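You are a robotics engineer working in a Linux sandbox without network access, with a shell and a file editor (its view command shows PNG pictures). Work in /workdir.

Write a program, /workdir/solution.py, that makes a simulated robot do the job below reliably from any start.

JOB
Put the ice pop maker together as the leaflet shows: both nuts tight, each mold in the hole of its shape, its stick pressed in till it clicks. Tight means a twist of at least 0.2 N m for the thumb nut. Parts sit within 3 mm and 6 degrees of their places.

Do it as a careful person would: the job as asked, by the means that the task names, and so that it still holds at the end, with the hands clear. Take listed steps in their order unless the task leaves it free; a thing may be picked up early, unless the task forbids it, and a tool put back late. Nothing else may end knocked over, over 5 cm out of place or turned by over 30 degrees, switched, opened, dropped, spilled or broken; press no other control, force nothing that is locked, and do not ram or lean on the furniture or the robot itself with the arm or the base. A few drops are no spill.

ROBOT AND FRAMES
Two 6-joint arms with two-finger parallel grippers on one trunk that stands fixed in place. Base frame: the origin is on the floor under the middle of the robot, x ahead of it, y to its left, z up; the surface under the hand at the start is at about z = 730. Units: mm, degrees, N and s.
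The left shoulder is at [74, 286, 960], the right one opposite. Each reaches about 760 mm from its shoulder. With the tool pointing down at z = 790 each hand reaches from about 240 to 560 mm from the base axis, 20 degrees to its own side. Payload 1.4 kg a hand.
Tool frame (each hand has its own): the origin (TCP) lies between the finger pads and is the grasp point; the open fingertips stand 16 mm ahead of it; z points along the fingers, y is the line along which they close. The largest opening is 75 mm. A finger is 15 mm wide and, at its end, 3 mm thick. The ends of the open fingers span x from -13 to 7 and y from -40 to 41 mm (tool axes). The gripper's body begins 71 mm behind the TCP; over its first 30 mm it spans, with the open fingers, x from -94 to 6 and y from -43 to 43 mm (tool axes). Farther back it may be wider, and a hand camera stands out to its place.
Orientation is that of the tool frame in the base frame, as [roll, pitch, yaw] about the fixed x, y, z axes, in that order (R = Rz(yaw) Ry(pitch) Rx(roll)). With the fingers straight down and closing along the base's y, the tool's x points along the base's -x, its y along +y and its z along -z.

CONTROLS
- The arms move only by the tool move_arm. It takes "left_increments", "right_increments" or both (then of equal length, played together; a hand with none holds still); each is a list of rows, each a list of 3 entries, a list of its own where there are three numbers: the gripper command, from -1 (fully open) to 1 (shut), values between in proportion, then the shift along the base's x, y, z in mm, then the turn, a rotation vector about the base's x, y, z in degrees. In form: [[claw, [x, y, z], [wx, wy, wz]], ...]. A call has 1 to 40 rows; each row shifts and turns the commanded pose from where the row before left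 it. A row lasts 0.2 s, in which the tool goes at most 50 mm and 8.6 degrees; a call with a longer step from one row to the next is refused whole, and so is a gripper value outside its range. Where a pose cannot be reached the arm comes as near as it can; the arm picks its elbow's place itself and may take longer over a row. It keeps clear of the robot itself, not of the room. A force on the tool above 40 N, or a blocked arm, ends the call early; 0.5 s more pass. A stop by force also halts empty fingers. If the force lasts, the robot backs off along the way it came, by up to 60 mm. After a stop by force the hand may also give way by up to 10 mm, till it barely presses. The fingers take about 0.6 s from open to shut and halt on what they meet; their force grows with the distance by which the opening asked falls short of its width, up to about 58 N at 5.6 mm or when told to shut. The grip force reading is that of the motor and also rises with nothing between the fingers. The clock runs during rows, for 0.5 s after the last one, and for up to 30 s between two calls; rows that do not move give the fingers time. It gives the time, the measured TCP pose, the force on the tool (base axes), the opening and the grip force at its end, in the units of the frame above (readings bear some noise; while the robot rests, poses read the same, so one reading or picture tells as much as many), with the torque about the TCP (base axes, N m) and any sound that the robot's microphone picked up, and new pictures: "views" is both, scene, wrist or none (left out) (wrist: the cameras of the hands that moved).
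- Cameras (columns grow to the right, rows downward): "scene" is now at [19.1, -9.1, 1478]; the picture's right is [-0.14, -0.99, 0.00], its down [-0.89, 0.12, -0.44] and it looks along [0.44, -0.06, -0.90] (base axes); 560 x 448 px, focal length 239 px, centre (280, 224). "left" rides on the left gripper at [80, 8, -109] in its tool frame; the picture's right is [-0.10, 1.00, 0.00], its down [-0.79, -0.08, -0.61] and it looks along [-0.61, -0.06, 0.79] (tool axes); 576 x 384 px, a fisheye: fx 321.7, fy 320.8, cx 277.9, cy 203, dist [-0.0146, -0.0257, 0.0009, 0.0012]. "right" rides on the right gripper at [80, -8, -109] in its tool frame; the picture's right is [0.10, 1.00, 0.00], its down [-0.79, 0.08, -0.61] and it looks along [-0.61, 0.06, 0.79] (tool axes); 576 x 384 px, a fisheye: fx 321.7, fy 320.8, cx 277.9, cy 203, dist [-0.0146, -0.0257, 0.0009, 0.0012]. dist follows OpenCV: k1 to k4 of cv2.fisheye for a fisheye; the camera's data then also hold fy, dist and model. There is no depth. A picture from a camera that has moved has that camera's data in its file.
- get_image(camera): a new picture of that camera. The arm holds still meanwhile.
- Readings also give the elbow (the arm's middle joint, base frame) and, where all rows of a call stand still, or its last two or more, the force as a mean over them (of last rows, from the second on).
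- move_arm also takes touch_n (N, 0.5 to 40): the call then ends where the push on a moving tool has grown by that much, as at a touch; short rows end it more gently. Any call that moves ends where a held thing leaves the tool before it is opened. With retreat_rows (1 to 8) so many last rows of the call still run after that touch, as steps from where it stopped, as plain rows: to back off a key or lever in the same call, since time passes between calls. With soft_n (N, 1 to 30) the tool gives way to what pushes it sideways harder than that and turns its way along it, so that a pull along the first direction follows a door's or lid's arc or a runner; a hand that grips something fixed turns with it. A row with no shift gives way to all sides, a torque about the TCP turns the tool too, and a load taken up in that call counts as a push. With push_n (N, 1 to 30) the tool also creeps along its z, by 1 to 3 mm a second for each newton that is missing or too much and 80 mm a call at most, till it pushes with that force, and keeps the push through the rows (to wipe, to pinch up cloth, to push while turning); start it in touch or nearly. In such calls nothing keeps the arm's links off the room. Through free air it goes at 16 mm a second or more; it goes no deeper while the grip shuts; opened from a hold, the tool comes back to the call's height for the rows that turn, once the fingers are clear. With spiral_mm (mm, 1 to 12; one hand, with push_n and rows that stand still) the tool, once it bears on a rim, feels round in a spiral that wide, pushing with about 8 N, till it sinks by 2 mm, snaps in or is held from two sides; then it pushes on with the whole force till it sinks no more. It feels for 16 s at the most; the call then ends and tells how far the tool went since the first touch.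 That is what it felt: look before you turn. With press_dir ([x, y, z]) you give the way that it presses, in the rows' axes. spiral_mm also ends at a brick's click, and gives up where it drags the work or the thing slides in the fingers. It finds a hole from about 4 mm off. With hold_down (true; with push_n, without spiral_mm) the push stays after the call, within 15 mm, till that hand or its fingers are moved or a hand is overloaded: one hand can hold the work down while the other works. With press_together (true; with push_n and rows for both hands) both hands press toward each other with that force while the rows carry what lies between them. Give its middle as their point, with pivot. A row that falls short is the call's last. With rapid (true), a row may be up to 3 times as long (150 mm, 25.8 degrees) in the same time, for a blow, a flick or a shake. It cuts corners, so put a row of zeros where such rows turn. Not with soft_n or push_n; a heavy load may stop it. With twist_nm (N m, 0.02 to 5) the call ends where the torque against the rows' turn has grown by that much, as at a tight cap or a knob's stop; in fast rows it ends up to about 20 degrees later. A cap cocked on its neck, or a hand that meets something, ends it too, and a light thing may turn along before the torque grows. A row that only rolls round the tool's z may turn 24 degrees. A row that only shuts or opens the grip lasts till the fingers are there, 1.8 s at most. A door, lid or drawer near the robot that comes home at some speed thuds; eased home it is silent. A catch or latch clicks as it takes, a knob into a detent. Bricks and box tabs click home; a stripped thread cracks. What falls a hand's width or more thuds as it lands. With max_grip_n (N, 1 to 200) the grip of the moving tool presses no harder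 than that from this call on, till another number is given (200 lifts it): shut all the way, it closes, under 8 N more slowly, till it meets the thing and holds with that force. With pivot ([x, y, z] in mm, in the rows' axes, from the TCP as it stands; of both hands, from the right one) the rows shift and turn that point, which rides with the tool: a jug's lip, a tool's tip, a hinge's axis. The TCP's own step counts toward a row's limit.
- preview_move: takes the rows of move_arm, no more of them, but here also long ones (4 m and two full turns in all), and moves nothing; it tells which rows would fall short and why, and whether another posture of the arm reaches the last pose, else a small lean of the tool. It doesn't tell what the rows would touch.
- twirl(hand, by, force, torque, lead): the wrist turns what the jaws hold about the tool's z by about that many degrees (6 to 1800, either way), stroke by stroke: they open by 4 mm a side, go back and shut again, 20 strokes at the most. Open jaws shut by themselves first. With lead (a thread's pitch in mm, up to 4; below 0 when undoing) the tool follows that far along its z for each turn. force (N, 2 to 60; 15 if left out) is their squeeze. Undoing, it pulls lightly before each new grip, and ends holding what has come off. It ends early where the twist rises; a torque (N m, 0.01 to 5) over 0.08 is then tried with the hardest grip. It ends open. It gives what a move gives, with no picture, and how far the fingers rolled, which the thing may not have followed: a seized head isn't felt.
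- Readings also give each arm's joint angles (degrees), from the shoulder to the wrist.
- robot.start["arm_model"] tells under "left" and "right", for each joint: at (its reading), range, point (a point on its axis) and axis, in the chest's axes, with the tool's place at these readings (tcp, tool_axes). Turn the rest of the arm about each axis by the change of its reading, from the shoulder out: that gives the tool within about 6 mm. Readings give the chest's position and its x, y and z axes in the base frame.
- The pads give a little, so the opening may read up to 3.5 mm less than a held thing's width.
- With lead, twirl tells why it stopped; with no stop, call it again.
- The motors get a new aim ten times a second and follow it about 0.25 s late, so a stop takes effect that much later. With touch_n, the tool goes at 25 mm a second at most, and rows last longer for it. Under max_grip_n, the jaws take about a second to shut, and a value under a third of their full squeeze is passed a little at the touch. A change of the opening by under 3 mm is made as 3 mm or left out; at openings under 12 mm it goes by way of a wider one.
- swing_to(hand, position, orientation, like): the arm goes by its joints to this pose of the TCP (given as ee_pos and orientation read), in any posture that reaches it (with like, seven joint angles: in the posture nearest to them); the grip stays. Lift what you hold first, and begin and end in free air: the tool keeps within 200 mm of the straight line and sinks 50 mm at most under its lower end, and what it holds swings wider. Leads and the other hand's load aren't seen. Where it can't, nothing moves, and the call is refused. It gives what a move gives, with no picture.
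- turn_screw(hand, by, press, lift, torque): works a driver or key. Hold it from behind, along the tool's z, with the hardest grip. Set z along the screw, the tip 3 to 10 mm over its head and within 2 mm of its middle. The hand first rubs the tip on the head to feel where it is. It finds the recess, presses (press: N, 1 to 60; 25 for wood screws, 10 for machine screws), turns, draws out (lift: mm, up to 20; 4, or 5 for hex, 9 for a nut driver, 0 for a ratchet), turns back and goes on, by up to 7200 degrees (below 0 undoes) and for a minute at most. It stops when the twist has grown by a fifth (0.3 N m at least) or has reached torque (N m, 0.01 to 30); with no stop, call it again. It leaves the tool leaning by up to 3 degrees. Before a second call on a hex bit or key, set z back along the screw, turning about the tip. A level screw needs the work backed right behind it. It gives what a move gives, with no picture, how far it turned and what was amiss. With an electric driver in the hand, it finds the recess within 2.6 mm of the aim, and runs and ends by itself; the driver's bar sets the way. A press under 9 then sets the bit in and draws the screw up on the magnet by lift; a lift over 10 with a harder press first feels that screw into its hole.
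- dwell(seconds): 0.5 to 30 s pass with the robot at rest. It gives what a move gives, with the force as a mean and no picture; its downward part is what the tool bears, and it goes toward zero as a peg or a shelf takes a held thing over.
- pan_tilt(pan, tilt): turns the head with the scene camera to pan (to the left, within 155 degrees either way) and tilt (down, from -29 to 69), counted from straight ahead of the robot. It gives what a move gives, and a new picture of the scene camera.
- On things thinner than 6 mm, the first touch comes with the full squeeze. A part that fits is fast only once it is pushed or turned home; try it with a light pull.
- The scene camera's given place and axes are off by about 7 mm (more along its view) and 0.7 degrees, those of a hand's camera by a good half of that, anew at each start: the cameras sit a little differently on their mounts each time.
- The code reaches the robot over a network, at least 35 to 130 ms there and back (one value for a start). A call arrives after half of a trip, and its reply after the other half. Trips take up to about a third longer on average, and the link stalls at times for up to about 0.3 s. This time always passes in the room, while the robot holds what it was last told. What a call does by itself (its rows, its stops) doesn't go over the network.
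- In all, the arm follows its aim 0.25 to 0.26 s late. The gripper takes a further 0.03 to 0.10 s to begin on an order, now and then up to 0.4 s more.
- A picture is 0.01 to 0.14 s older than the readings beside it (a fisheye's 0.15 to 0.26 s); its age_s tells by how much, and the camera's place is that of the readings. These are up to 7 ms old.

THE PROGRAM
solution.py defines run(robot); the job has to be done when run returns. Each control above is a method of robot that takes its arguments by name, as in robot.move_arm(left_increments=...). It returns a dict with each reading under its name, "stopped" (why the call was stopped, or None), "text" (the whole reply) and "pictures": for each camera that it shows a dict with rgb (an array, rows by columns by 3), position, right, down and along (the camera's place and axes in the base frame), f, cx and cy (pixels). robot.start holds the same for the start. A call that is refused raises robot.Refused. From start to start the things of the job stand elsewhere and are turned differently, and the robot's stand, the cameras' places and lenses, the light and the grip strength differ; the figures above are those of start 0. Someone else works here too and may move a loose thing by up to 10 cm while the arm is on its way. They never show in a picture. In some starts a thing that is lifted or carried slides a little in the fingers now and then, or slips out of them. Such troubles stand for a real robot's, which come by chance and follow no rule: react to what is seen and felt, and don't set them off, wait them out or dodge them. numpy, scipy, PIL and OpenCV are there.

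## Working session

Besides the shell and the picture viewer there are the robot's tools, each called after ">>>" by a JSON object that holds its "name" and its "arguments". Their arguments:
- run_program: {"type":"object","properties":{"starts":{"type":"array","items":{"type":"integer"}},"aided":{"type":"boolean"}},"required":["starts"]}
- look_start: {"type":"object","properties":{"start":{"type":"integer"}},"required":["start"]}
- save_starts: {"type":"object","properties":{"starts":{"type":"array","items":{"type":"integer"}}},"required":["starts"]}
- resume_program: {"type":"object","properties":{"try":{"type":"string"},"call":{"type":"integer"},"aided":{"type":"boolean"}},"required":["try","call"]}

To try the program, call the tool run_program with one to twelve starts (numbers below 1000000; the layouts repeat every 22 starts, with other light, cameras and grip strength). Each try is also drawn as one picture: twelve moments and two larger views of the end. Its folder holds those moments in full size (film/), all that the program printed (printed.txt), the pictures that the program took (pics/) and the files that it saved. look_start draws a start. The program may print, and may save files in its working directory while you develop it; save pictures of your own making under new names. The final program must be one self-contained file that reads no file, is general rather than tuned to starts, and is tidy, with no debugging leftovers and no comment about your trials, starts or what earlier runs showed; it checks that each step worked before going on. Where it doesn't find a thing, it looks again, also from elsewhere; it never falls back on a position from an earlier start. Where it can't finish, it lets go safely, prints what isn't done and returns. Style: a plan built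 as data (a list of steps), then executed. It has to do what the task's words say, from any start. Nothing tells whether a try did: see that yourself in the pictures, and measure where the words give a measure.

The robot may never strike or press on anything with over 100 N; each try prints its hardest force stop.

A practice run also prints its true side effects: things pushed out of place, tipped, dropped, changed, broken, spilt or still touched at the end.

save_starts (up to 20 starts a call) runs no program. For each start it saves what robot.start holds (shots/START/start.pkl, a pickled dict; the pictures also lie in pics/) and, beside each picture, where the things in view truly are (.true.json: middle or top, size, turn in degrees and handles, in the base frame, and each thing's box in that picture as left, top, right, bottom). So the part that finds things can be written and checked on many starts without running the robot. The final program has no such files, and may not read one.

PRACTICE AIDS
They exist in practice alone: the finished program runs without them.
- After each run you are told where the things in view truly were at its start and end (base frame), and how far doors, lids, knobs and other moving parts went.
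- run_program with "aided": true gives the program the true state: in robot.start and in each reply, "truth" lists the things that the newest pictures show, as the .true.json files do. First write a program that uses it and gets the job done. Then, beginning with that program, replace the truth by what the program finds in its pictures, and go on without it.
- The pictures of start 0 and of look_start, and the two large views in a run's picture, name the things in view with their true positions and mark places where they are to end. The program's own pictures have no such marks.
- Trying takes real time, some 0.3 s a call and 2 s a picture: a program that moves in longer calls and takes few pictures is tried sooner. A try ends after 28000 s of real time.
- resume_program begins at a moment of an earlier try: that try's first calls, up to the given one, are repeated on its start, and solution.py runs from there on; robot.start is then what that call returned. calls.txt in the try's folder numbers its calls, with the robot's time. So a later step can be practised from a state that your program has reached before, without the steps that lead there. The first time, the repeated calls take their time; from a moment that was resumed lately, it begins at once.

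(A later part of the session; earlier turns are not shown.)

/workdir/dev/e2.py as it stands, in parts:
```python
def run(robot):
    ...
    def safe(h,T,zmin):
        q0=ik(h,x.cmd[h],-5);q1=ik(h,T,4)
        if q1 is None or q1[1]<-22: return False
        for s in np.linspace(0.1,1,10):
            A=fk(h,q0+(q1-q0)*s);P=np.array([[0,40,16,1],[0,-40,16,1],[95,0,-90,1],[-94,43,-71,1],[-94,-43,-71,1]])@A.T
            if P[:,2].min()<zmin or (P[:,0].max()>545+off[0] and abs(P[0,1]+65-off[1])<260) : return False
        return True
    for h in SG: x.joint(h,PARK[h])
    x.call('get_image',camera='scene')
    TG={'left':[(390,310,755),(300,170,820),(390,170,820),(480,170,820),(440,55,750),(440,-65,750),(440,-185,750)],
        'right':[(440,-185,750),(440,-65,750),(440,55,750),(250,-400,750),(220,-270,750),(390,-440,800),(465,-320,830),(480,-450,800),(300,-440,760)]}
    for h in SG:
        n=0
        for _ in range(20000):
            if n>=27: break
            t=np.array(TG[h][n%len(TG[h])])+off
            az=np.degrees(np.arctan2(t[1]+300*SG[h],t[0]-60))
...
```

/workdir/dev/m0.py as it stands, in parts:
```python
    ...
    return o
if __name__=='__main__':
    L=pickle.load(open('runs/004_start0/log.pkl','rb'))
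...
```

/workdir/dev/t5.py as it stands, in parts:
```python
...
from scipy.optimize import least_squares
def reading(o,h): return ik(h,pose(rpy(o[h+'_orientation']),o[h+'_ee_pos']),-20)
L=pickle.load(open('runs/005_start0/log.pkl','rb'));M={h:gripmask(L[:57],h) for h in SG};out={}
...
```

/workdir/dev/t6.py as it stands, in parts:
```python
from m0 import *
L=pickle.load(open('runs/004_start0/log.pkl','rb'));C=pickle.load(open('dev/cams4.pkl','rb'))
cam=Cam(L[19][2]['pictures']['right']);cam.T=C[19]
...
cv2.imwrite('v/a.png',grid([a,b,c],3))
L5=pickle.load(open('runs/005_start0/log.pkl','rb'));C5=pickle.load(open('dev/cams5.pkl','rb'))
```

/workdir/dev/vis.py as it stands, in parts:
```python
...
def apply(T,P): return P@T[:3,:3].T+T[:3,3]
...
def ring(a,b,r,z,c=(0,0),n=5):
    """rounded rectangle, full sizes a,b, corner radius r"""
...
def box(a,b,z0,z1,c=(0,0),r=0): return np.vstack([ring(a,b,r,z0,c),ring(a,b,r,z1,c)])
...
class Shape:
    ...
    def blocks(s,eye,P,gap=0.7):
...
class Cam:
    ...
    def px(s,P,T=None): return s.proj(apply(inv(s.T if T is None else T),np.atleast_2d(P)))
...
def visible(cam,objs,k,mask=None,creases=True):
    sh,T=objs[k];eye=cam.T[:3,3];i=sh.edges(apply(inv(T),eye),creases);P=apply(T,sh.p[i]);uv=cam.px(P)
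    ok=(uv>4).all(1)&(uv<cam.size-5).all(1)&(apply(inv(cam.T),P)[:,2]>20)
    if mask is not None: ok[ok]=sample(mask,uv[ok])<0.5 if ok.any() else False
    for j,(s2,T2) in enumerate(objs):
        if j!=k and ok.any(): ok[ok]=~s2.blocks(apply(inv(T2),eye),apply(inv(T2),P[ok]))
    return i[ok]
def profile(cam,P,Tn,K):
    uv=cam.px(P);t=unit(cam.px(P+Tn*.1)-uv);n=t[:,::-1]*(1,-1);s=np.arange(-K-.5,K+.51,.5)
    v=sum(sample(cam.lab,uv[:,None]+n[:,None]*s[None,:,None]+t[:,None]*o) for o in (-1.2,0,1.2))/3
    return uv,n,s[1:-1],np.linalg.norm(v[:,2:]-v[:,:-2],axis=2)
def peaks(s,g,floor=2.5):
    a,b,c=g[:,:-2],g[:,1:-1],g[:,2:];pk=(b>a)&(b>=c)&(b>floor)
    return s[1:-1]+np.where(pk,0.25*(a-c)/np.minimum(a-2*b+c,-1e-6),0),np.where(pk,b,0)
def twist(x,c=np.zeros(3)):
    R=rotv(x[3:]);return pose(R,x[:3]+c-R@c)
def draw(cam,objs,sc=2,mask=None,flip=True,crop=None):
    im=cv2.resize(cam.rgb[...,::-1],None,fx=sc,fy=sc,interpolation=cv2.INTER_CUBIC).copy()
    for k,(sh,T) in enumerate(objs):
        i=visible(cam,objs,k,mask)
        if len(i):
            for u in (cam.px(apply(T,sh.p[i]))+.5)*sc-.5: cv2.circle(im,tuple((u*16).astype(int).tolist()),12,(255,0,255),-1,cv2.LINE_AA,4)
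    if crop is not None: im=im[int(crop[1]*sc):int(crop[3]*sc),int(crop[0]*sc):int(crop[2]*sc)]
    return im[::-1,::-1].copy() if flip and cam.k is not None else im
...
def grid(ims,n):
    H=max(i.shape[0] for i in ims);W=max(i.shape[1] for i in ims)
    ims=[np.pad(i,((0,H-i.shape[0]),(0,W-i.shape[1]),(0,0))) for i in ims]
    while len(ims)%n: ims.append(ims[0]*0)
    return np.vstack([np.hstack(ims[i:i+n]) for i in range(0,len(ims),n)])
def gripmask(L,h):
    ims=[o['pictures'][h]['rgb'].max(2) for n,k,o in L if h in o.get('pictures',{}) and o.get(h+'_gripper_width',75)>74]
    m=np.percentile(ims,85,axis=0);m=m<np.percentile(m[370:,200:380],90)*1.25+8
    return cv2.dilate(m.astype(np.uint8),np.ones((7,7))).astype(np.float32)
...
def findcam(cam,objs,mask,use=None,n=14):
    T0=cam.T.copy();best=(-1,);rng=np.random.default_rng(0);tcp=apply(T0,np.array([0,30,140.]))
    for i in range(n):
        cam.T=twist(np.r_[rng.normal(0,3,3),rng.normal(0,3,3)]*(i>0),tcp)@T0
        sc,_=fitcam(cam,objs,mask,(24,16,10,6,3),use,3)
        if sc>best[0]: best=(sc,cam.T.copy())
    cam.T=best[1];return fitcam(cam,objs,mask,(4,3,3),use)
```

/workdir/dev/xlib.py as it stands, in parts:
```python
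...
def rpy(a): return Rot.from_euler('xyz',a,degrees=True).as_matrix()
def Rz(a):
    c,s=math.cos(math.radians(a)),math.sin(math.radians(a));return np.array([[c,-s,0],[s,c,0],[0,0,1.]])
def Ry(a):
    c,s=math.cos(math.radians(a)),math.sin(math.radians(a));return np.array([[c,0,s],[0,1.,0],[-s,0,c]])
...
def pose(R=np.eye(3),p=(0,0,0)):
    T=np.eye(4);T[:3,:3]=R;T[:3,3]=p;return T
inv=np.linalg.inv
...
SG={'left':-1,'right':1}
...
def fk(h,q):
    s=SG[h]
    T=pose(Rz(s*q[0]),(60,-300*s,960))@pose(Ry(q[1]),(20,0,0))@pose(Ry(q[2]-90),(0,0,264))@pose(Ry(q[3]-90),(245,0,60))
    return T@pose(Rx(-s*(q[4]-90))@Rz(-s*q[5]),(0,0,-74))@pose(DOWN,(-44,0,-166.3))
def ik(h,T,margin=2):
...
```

View /workdir/v/a.png

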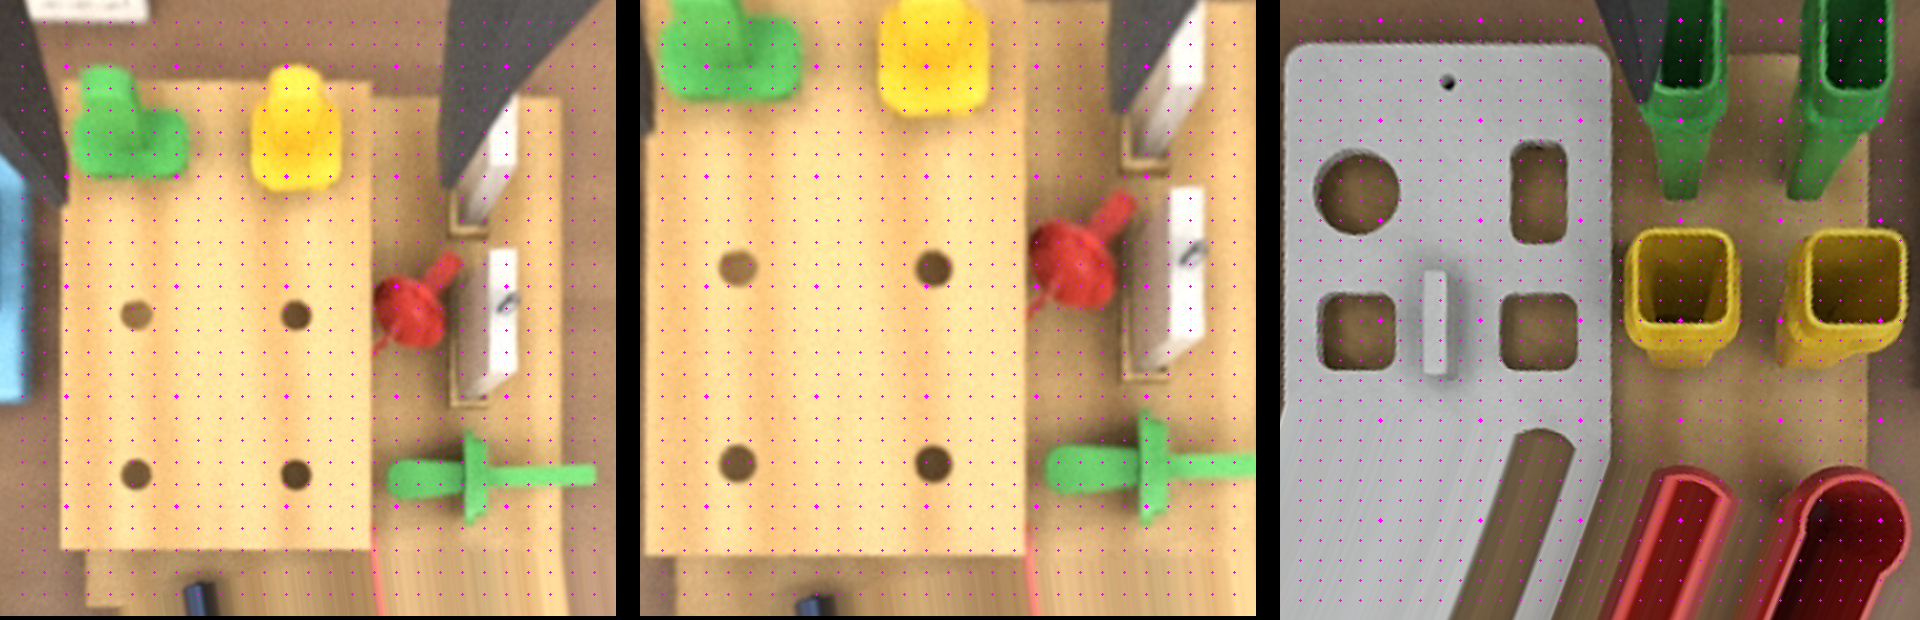

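```bash
cd /workdir; cat > dev/m1.py <<'E'
from vis import *
Z=np.array([0,0,1.])
D=dict(
 mr_a=38,mr_a0=28,ms_a=36,ms_r=7,ms_a0=26,ms_r0=5,mf_a=48,mf_b=26,mf_r=7,mf_a0=38,mf_b0=18,mf_r0=5,m_zc=68,m_tc=4,m_wall=2,m_c=4,m_d=0,m_h=89,
 p_t=5,p_r=14,p_hx=70,p_hy=41,p_hr=38,p_hs=36,p_hsr=8,p_hfa=48,p_hfb=26,p_hfr=8,p_sx=120,p_sd=7,p_ta=44,p_tb=10,p_a=272,p_b=154,p_th=23,
 b_h=16,b_e=3,b_r=8,b_sa=19,b_sb=63,b_ia=13,b_ib=57,b_sx=120,b_sh=35,b_a=280,b_b=160,
 s_h=72,s_d=6,s_t=88,s_a=12,s_b=56,
 n_r=13.4,n_h=19,
 k_bl=54,k_pl=6,k_ct=4,k_bw=10,k_bt=2.5,k_hw=22,k_hw0=18,k_ht=10,k_hr=9,k_in=4.3,k_r=42,k_s=40,k_sr=9,k_fa=52,k_fb=30,k_fr=9,k_top=108,
 r_x0=280,r_x1=500,r_y0=-390,r_y1=-245,r_z=800,r_t=5,r_w=6,r_wx=0.,r_wy=0.,r_hd=14.5,
 t_x0=250,t_x1=530,t_y0=-505,t_y1=-235,h_a=64,h_b=20,h_h=12,h_w=3,
 l_x0=245,l_x1=535,l_y0=105,l_y1=385)
def mold(d,a,b,r,a0,b0,r0):
    zc,tc,c,w,e=d['m_zc'],d['m_tc'],d['m_c'],d['m_wall'],d['m_d']
    rr=lambda r,a,b,k: r+k
    return Shape([np.vstack([ring(a0,b0,r0,0),ring(a-e,b-e,r-e/2,zc+1)]),box(a,b,zc+1,d['m_h'],r=r),box(a+2*c,b+2*c,zc,zc+tc,r=r+c)],[(ring(a-2*w,b-2*w,r-w,d['m_h']),Z)])
def stick(d,a,b,r):
    z0=d['k_bl'];z1=z0+d['k_pl'];z2=z1+d['k_ct'];i=d['k_in'];hw,hr=d['k_hw']/2,d['k_hr']
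    t=np.linspace(0,np.pi/2,5);prof=np.vstack([[d['k_hw0']/2,z2],np.c_[hw-hr+hr*np.cos(t),d['k_top']-hr+hr*np.sin(t)]])
    H=np.array([(sx*x,sy*d['k_ht']/2,z) for x,z in prof for sx in (1,-1) for sy in (1,-1)])
    return Shape([box(d['k_bw'],d['k_bt'],0,z0),box(a-2*i,b-2*i,z0,z1,r=r-i),box(a,b,z1,z2,r=r),H])
def rect(x0,x1,y0,y1,z0,z1): return box(x1-x0,y1-y0,z0,z1,((x0+x1)/2,(y0+y1)/2))
def build(n,d):
    if n=='mr': a,b=d['mr_a'],d['mr_a0'];return mold(d,a,a,a,b,b,b) if 0 else mold(d,a,a,a/2,b,b,b/2)
    if n=='ms': return mold(d,d['ms_a'],d['ms_a'],d['ms_r'],d['ms_a0'],d['ms_a0'],d['ms_r0'])
    if n=='mf': return mold(d,*[d['mf_'+k] for k in 'a b r a0 b0 r0'.split()])
    if n=='kr': return stick(d,d['k_r'],d['k_r'],d['k_r']/2)
    if n=='ks': return stick(d,d['k_s'],d['k_s'],d['k_sr'])
    if n=='kf': return stick(d,d['k_fa'],d['k_fb'],d['k_fr'])
    if n=='p':
        t=d['p_t'];H=[]
        for s in (1,-1):
            x,y=s*d['p_hx'],s*d['p_hy']
            H+=[ring(d['p_hr'],d['p_hr'],d['p_hr']/2,t,(x,y)),ring(d['p_hs'],d['p_hs'],d['p_hsr'],t,(0,y)),ring(d['p_hfa'],d['p_hfb'],d['p_hfr'],t,(-x,y)),ring(d['p_sd'],d['p_sd'],d['p_sd']/2,t,(s*d['p_sx'],0))]
        return Shape([box(d['p_a'],d['p_b'],0,t,r=d['p_r']),box(d['p_ta'],d['p_tb'],t,d['p_th'])],[(h,Z) for h in H])
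    if n=='b':
        e,h,r,a,b=d['b_e'],d['b_h'],d['b_r'],d['b_a'],d['b_b'];R=[]
        for t in (0,np.pi/4,np.pi/2):
            i=e*(1-np.cos(t));z=e*(1-np.sin(t));R+=[ring(a-2*i,b-2*i,r-i,z),ring(a-2*i,b-2*i,r-i,h-z)]
        X=(-d['b_sx'],d['b_sx'])
        return Shape([np.vstack(R)]+[box(d['b_sa'],d['b_sb'],h,d['b_sh'],(x,0)) for x in X],[(ring(d['b_ia'],d['b_ib'],0,d['b_sh'],(x,0)),Z) for x in X])
    if n=='s': return Shape([box(d['s_a'],d['s_b'],0,d['s_h']),box(d['s_d'],d['s_d'],d['s_h'],d['s_t'],r=d['s_d']/2)])
    if n=='n': return Shape([box(2*d['n_r'],2*d['n_r'],0,d['n_h'],r=d['n_r'])])
    if n=='r':
        x0,x1,y0,y1,z,t,w,ix,iy=[d['r_'+k] for k in 'x0 x1 y0 y1 z t w wx wy'.split()]
        S=[rect(d['t_x0'],d['t_x1'],d['t_y0'],d['t_y1'],730,738),rect(x0,x1,y0,y1,z-t,z),rect(x0+ix,x0+ix+w,y0+iy,y1-iy,738,z-t),rect(x1-ix-w,x1-ix,y0+iy,y1-iy,738,z-t)]
        S+=[box(d['h_a'],d['h_b'],738,738+d['h_h'],(x,-450)) for x in (390,485)]
        return Shape(S,[(ring(d['r_hd'],d['r_hd'],d['r_hd']/2,z,(x,y)),Z) for x in (315,390,465) for y in (-280,-355)])
    if n=='l': return Shape([rect(d['l_x0'],d['l_x1'],d['l_y0'],d['l_y1'],730,738)])
OWN={'m':['mr','ms','mf'],'mr':['mr'],'ms':['ms'],'mf':['mf'],'p':['p'],'b':['b'],'s':['s'],'n':['n'],'k':['kr','ks','kf'],'r':['r'],'t':['r'],'h':['r'],'l':['l']}
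def lying(c,az,tilt,roll): 
    R=Rz(az)@Ry(tilt)@Rz(roll);return pose(R,np.array(c)-R@(0,0,54))
def layout0():
    o=[('b',pose(Rz(-90),(440,-65,730)),0),('p',pose(p=(390,310,750)),0),('r',pose(),0),('l',pose(),0)]
    for n,x in (('mr',300),('ms',390),('mf',480)):
        for y in (138,200): o.append((n,pose(p=(x,y,738)),0))
    o+=[('s',pose(Rz(-90),(x,-450,738)),0) for x in (390,485)]
    o+=[('ks',pose(Rz(-90),(465,-355,746)),0),('kf',pose(Rz(-90),(465,-280,746)),0)]
    o+=[('n',pose(p=(253,-460,738)),1),('n',pose(p=(247,-303,738)),1)]
    o+=[('kr',lying((397,-408,762),-39,107,0),1),('kr',lying((243,-398,761),180,116,0),1),('ks',lying((200,-249,753),-105,108,75),1),('kf',lying((313,-450,755),90,104,90),1)]
    return o
E
cat > dev/ba.py <<'E'
from m1 import *
import scipy.sparse as sp, scipy.sparse.linalg as spl, sys, os
def reading(o,h): return ik(h,pose(rpy(o[h+'_orientation']),o[h+'_ee_pos']),-20)
L=pickle.load(open('runs/005_start0/log.pkl','rb'));L4=pickle.load(open('runs/004_start0/log.pkl','rb'));M={h:gripmask(L[:57],h) for h in SG}
X0={'left':np.array([-1.37,.04,.24,.13,-2.02,3.45,1.35,-2.11,-2.74,.18,0,0]),'right':np.array([1,4.2,-5,5.2,2,-1.2,0,0,0,0,0,0])}
views=[]
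for tag,LL in (('5',L[:57]),('4',L4[:27])):
    for i,(n,k,o) in enumerate(LL):
        for h in SG:
            if h in o.get('pictures',{}) and not(tag=='4' and i in (0,15,16,17)):
                cam=Cam(o['pictures'][h]);q=reading(o,h);cam.q=q;cam.mount=inv(fk(h,q))@cam.T;cam.T=fk(h,q+X0[h][:6])@twist(X0[h][6:])@cam.mount;cam.h=h;cam.tag=(tag,i);views.append(cam)
d=dict(D);lay=layout0()
if os.path.exists('dev/ba.pkl'):
    d0,lay,Ts=pickle.load(open('dev/ba.pkl','rb'));d.update(d0)
    for c,T in zip(views,Ts): c.T=T
def shapes(d): return {n:build(n,d) for n in set(l[0] for l in lay)}
if __name__=='__main__':
    for a in sys.argv[2:]:
        k,v=a.split('=');d[k]=float(v)
    S=shapes(d)
    if not os.path.exists('dev/ba.pkl'):
        objs=[(S[n],T) for n,T,f in lay]
        for c in views: print(c.tag,np.array(findcam(c,objs,M[c.h],use=range(18),n=5)),end=' ')
    keys=[k for k in d if k not in ('p_a','p_b','b_a','b_b')];free=[i for i,l in enumerate(lay) if l[2]]
    for K in eval(sys.argv[1]):
        S=shapes(d);objs=[(S[n],T) for n,T,f in lay];dS={}
        for j,k in enumerate(keys):
            for n in OWN[k.split('_')[0]]:
                s2=build(n,dict(d,**{k:d[k]+.02}));f=lambda s: np.c_[s.p,(s.n1+s.n2)*2]
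                dist,ii=cKDTree(f(s2)).query(f(S[n]));dp=(s2.p[ii]-S[n].p)/.02;dp-=S[n].t*(dp*S[n].t).sum(1)[:,None];dp[np.linalg.norm(dp,axis=1)>3]=0
                dS.setdefault(n,[]).append((j,dp))
        N=len(keys)+6*len(free)+6*len(views);blocks=[]
        for v,c in enumerate(views):
            for k,(n,T,fr) in enumerate(lay):
                i=visible(c,objs,k,M[c.h])
                if len(i)<5: continue
                P=apply(T,S[n].p[i]);uv,nn,s,g=profile(c,P,S[n].t[i]@T[:3,:3].T,K*(3 if fr and K>4 else 1)+1);ps,pg=peaks(s,g)
                G=np.stack([((c.px(P+e*.01)-uv)*nn).sum(1)/.01 for e in np.eye(3)],1);J=np.zeros((len(i),N))
                for j,dp in dS[n]: J[:,j]=(G*(dp[i]@T[:3,:3].T)).sum(1)
                o=len(keys)+6*len(free)+6*v;J[:,o:o+6]=-np.c_[G,np.cross(P-c.T[:3,3],G)*np.pi/180]
                if fr: o=len(keys)+6*free.index(k);J[:,o:o+6]=np.c_[G,np.cross(P-apply(T,np.array([0,0,54.*(n!='n')])),G)*np.pi/180]
                blocks.append((sp.csr_matrix(J),ps,np.minimum(pg,15)**2,S[n].w[i],3 if fr and K>4 else 1,n))
        x=np.zeros(N);J=sp.vstack([b[0] for b in blocks])
        for sg in np.array([.6,.5,.4,.35,.3,.25])*K:
            tt=[];ww=[]
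            for Jb,ps,pg,W,m,n in blocks:
                w=pg*np.exp(-.5*((ps-(Jb@x)[:,None])/sg/m)**2);sw=w.sum(1)+1e-9;tt.append((w*ps).sum(1)/sw);ww.append(W*sw/(sw+10))
            t=np.concatenate(tt);w=np.concatenate(ww)
            H=(J.T@J.multiply(w[:,None])).toarray()+np.diag([3.]*len(keys)+[1]*(N-len(keys)));x=np.linalg.solve(H,J.T@(w*t))
        r=t-J@x;print('K',K,'rms',np.sqrt((w*r*r).sum()/w.sum()).round(3),w.sum().round())
        for j,k in enumerate(keys): d[k]+=x[j]
        d['r_wx']=max(d['r_wx'],0.);d['r_wy']=max(d['r_wy'],0.);d['m_d']=max(d['m_d'],0)
        for j,k in enumerate(free):
            n,T,f=lay[k];o=len(keys)+6*j;lay[k]=(n,twist(x[o:o+6],apply(T,np.array([0,0,54.*(n!='n')])))@T,f)
        for v,c in enumerate(views): o=len(keys)+6*len(free)+6*v;c.T=twist(x[o:o+6],c.T[:3,3])@c.T
    print({k:round(float(v),1) for k,v in d.items()})
    for k in free: n,T,f=lay[k];print(n,apply(T,np.array([0,0,54. if n!='n' else 9.5])),np.degrees(np.arccos(T[2,2])).round(1),T[:3,2],T[:3,0])
    pickle.dump((d,lay,[c.T for c in views]),open('dev/ba.pkl','wb'))
E
time python3 dev/ba.py "(6,6,5,5,4,4,3,3,3,3)" | tail -19
cat > dev/t7.py <<'E'
from ba import *
S=shapes(d);objs=[(S[n],T) for n,T,f in lay];V={c.tag:c for c in views};ims=[]
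for a in sys.argv[2:]:
    t,i,*cr=a.split(',');c=V[t,int(i)];sc=float(sys.argv[1]);im=draw(c,objs,sc,M[c.h])
    if cr: x,y,w,h=[int(float(u)*sc) for u in cr];im=im[y:y+h,x:x+w]
    ims.append(im)
cv2.imwrite('v/a.png',grid(ims,2))
E
python3 dev/t7.py 2 4,20,60,60,420,300 4,25,100,100,420,280 5,38,150,120,420,260 5,45,100,100,420,280
```

```text
('5', 0) [0.57 0.63] ('5', 0) [0.49 0.64] ('5', 4) [0.55 0.59] ('5', 5) [0.52 0.62] ('5', 6) [0.61 0.59] ('5', 7) [0.57 0.53] ('5', 8) [0.52 0.65] ('5', 9) [0.55 0.64] ('5', 10) [0.52 0.64] ('5', 11) [0.61 0.59] ('5', 12) [0.51 0.65] ('5', 13) [0.63 0.55] ('5', 14) [0.49 0.66] ('5', 15) [0.57 0.58] ('5', 16) [0.57 0.59] ('5', 17) [0.54 0.63] ('5', 18) [0.6  0.57] ('5', 19) [0.55 0.62] ('5', 20) [0.53 0.64] ('5', 21) [0.53 0.64] ('5', 22) [0.48 0.69] ('5', 23) [0.55 0.63] ('5', 24) [0.58 0.6 ] ('5', 25) [0.57 0.6 ] ('5', 26) [0.53 0.66] ('5', 29) [0.52 0.65] ('5', 30) [0.48 0.65] ('5', 31) [0.45 0.69] ('5', 32) [0.51 0.59] ('5', 33) [0.53 0.62] ('5', 34) [0.52 0.6 ] ('5', 35) [0.49 0.65] ('5', 36) [0.51 0.65] ('5', 37) [0.47 0.64] ('5', 38) [0.45 0.66] ('5', 39) [0.47 0.7 ] ('5', 40) [0.5  0.58] ('5', 41) [0.43 0.71] ('5', 42) [0.56 0.59] ('5', 43) [0.57 0.62] ('5', 44) [0.5  0.66] ('5', 45) [0.47 0.64] ('5', 46) [0.45 0.59] ('5', 47) [0.48 0.64] ('5', 48) [0.51 0.62] ('5', 49) [0.5  0.56] ('5', 50) [0.42 0.69] ('5', 51) [0.5  0.63] ('5', 52) [0.5  0.64] ('5', 53) [0.5  0.56] ('5', 54) [0.47 0.64] ('4', 4) [0.55 0.61] ('4', 5) [0.48 0.62] ('4', 6) [0.59 0.6 ] ('4', 7) [0.52 0.66] ('4', 8) [0.56 0.61] ('4', 9) [0.61 0.55] ('4', 10) [0.54 0.61] ('4', 11) [0.55 0.6 ] ('4', 12) [0.62 0.55] ('4', 13) [0.56 0.62] ('4', 14) [0.58 0.58] ('4', 19) [0.57 0.59] ('4', 20) [0.4  0.67] ('4', 21) [0.46 0.68] ('4', 22) [0.53 0.62] ('4', 23) [0.57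 0.57] ('4', 24) [0.53 0.59] ('4', 25) [0.5  0.63] ('4', 26) [0.45 0.65] K 6 rms 0.814 112011.0
K 6 rms 0.753 113017.0
K 5 rms 0.69 112578.0
K 5 rms 0.688 113770.0
K 4 rms 0.537 110590.0
K 4 rms 0.517 105942.0
K 3 rms 0.467 106884.0
K 3 rms 0.477 113459.0
K 3 rms 0.475 114154.0
K 3 rms 0.464 102994.0
{'mr_a': 35.6, 'mr_a0': 30.8, 'ms_a': 31.7, 'ms_r': 5.7, 'ms_a0': 26.9, 'ms_r0': 2.0, 'mf_a': 44.3, 'mf_b': 21.6, 'mf_r': 5.7, 'mf_a0': 38.0, 'mf_b0': 16.8, 'mf_r0': 2.4, 'm_zc': 73.2, 'm_tc': 1.5, 'm_wall': 0.0, 'm_c': 6.3, 'm_d': 0.0, 'm_h': 89.7, 'p_t': 5.3, 'p_r': 11.6, 'p_hx': 66.0, 'p_hy': 43.0, 'p_hr': 40.7, 'p_hs': 36.7, 'p_hsr': 8.3, 'p_hfa': 48.7, 'p_hfb': 26.7, 'p_hfr': 8.3, 'p_sx': 118.0, 'p_sd': 6.6, 'p_ta': 46.1, 'p_tb': 10.4, 'p_a': 272.0, 'p_b': 154.0, 'p_th': 21.5, 'b_h': 22.5, 'b_e': 8.3, 'b_r': 6.9, 'b_sa': 17.9, 'b_sb': 64.9, 'b_ia': 17.9, 'b_ib': 58.3, 'b_sx': 119.7, 'b_sh': 35.8, 'b_a': 280.0, 'b_b': 160.0, 's_h': 71.0, 's_d': 3.6, 's_t': 88.3, 's_a': 12.6, 's_b': 55.9, 'n_r': 14.7, 'n_h': 0.1, 'k_bl': 66.2, 'k_pl': -0.2, 'k_ct': 0.3, 'k_bw': 11.0, 'k_bt': 0.0, 'k_hw': 21.7, 'k_hw0': 15.3, 'k_ht': 10.8, 'k_hr': 8.2, 'k_in': -0.0, 'k_r': 44.5, 'k_s': 40.6, 'k_sr': 10.4, 'k_fa': 52.3, 'k_fb': 33.5, 'k_fr': 12.4, 'k_top': 108.4, 'r_x0': 280.0, 'r_x1': 499.9, 'r_y0': -390.1, 'r_y1': -244.7, 'r_z': 801.6, 'r_t': 0.1, 'r_w': -0.0, 'r_wx': 8.2, 'r_wy': 0.0, 'r_hd': 14.4, 't_x0': 245.7, 't_x1': 534.2, 't_y0': -504.2, 't_y1': -235.1, 'h_a': 59.6, 'h_b': 15.4, 'h_h': 12.3, 'h_w': 3.0, 'l_x0': 245.7, 'l_x1': 533.7, 'l_y0': 105.2, 'l_y1': 382.7}
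n [ 253.01 -454.44  756.9 ] 33.8 [0.01 0.56 0.83] [ 1.   -0.04  0.01]
n [ 245.19 -305.93  764.89] 9.6 [-0.04 -0.16  0.99] [ 1.   -0.    0.04]
kr [ 396.66 -408.22  763.24] 108.1 [ 0.74 -0.6  -0.31] [-0.28  0.14 -0.95]
kr [ 243.75 -396.58  761.72] 116.2 [-0.89 -0.12 -0.44] [ 0.45 -0.03 -0.89]
ks [ 200.19 -248.52  754.2 ] 108.7 [-0.07 -0.94 -0.32] [ 1.   -0.06 -0.04]
kf [ 317.25 -458.33  756.36] 102.6 [-0.01  0.98 -0.22] [-1.   -0.02 -0.04]
real	2m3.971s
user	2m7.384s
sys	0m1.196s
```

View /workdir/v/a.png

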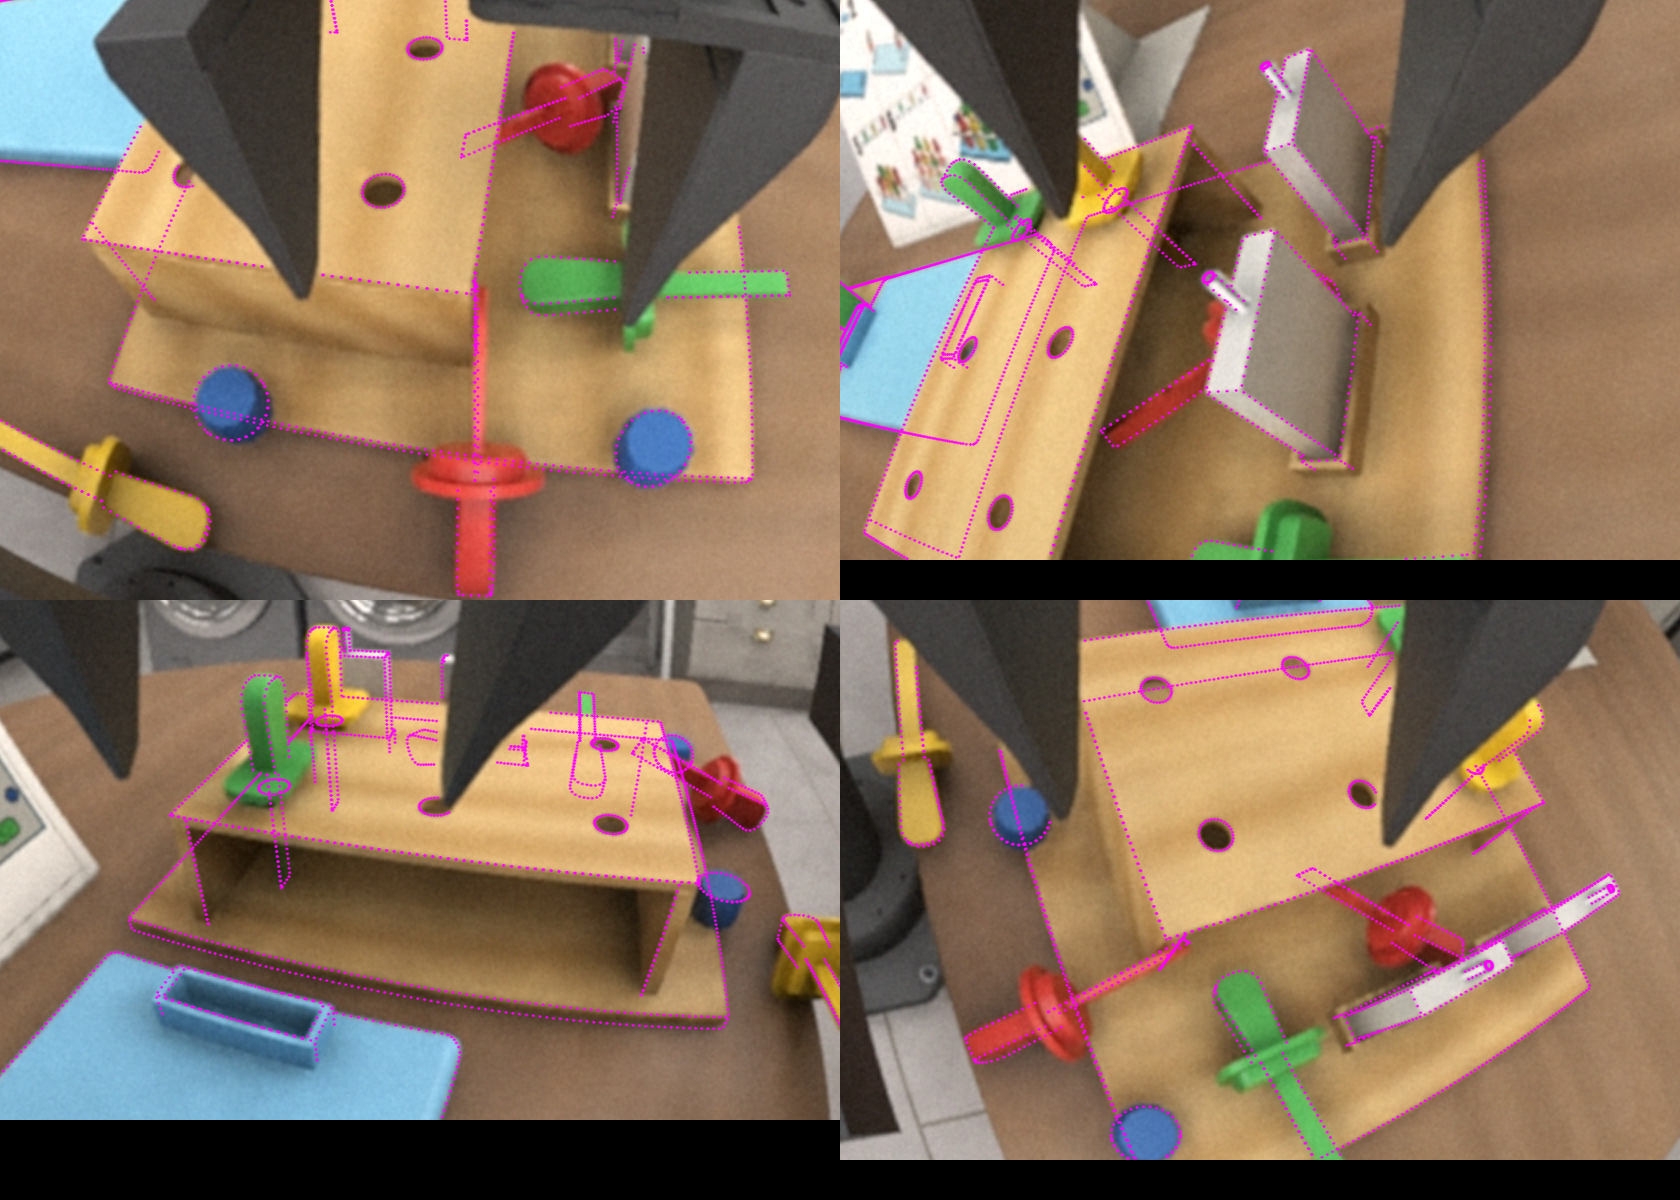

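```bash
cd /workdir
python3 - <<'E'
import re
s=open('dev/ba.py').read()
s=s.replace("keys=[k for k in d if k not in ('p_a','p_b','b_a','b_b')]","keys=[k for k in d if k not in FIX]")
s=s.replace("def shapes(d)","FIX='p_a p_b b_a b_b m_tc m_wall m_c m_d m_zc b_e b_h b_ia b_ib s_d s_t n_h k_bl k_pl k_ct k_bt k_in r_t r_w r_wx r_wy h_a h_b h_h h_w p_t p_th'.split()\ndef shapes(d)")
open('dev/ba.py','w').write(s)
import sys;sys.path.insert(0,'dev')
from m1 import *
d,lay,Ts=pickle.load(open('dev/ba.pkl','rb'))
d.update(mr_a=40,ms_a=36,ms_r=8,mf_a=48,mf_b=26,mf_r=8,m_zc=70,m_tc=3,m_wall=2,m_c=3.5,m_h=89,p_t=5,p_th=23,b_h=20,b_e=6,b_r=7,b_sa=19,b_sb=63,b_ia=13,b_ib=57,b_sx=118,b_sh=35,s_h=71,s_d=6,s_a=12,n_r=13.3,n_h=19,k_bl=55,k_pl=6,k_ct=3,k_bt=3,k_in=3.5,k_r=42,k_s=40,k_fa=52,k_fb=30,k_fr=10,k_sr=10,r_z=801,r_t=5,r_w=8,r_wx=4,h_a=64,h_b=20)
l0=layout0();lay[14]=l0[14];lay[15]=l0[15]
pickle.dump((d,lay,Ts),open('dev/ba.pkl','wb'))
E
cat > dev/t7.py <<'E'
from ba import *
S=shapes(d);objs=[(S[n],T) for n,T,f in lay];V={c.tag:c for c in views};ims=[]
for a in sys.argv[1:]:
    t,i,x,y,z,r=a.split(',');c=V[t,int(i)];u=c.px(np.array([x,y,z],float))[0];r=float(r);sc=260/r
    u=np.clip(u,r,c.size-r);ims.append(draw(c,objs,sc,M[c.h],crop=(*(u-r),*(u+r))))
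cv2.imwrite('v/a.png',grid(ims,3))
E
python3 dev/t7.py 4,14,390,138,805,95 4,11,300,200,785,75 4,13,440,53,760,65 4,20,240,-398,755,55 4,21,200,-249,753,60 4,26,390,-450,800,55 4,23,465,-355,825,40 4,20,247,-303,748,30 4,13,480,138,785,70
```

```text
(no output)
```

View /workdir/v/a.png

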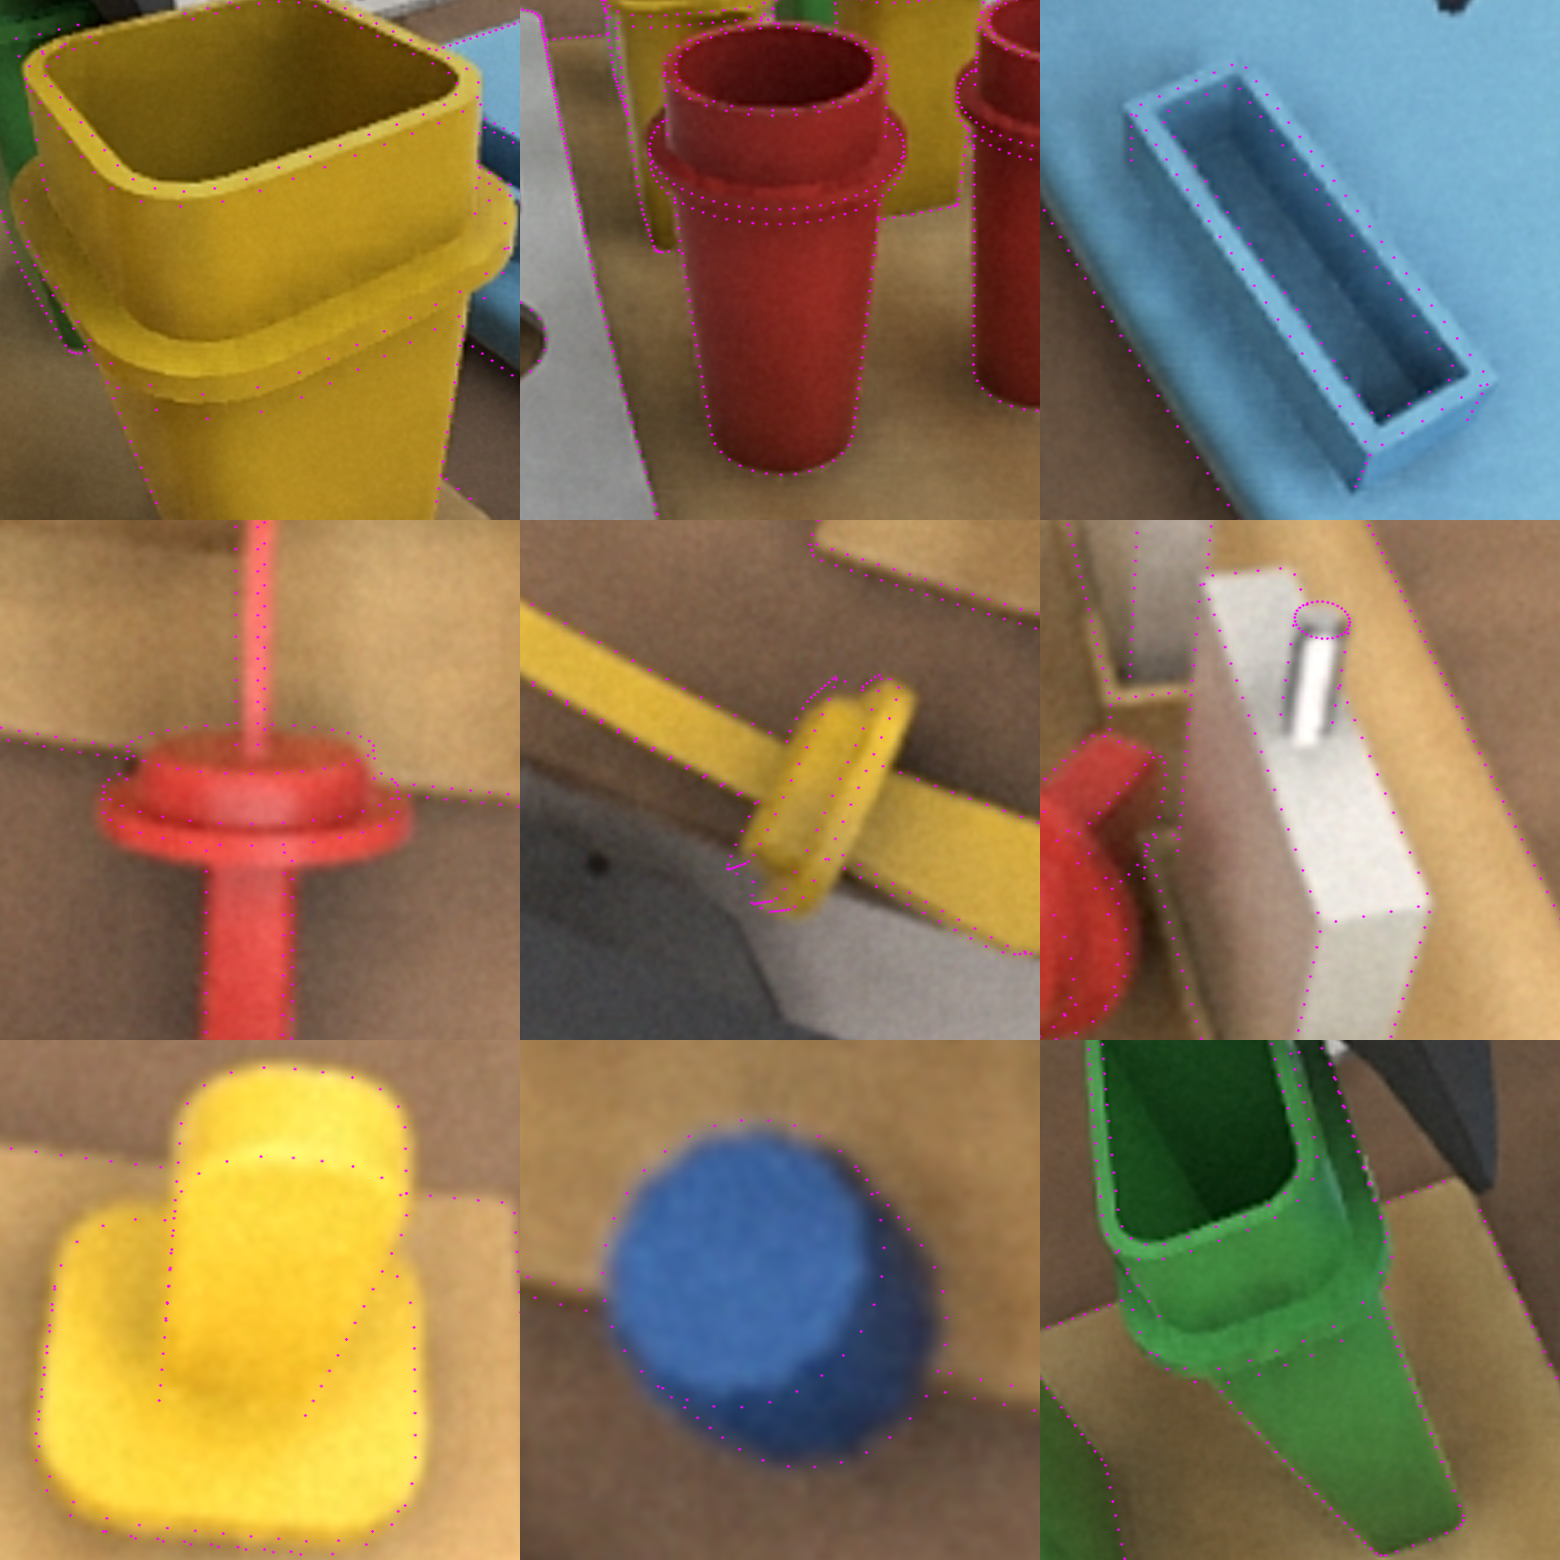

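```bash
cd /workdir
cat > dev/t8.py <<'E'
from vis import *
L=pickle.load(open('runs/005_start0/log.pkl','rb'));ims=[]
for i in range(57,90):
    if L[i][0]=='get_image':
        im=L[i][2]['pictures']['left']['rgb'][::-1,::-1,::-1];im=(255*(im/255.)**.6).astype(np.uint8)[60:,80:500].copy();cv2.putText(im,str(i),(5,20),0,.7,(0,0,255),2);ims.append(im)
cv2.imwrite('v/a.png',grid(ims[:12],4))
E
python3 dev/t8.py
```

```text
(no output)
```

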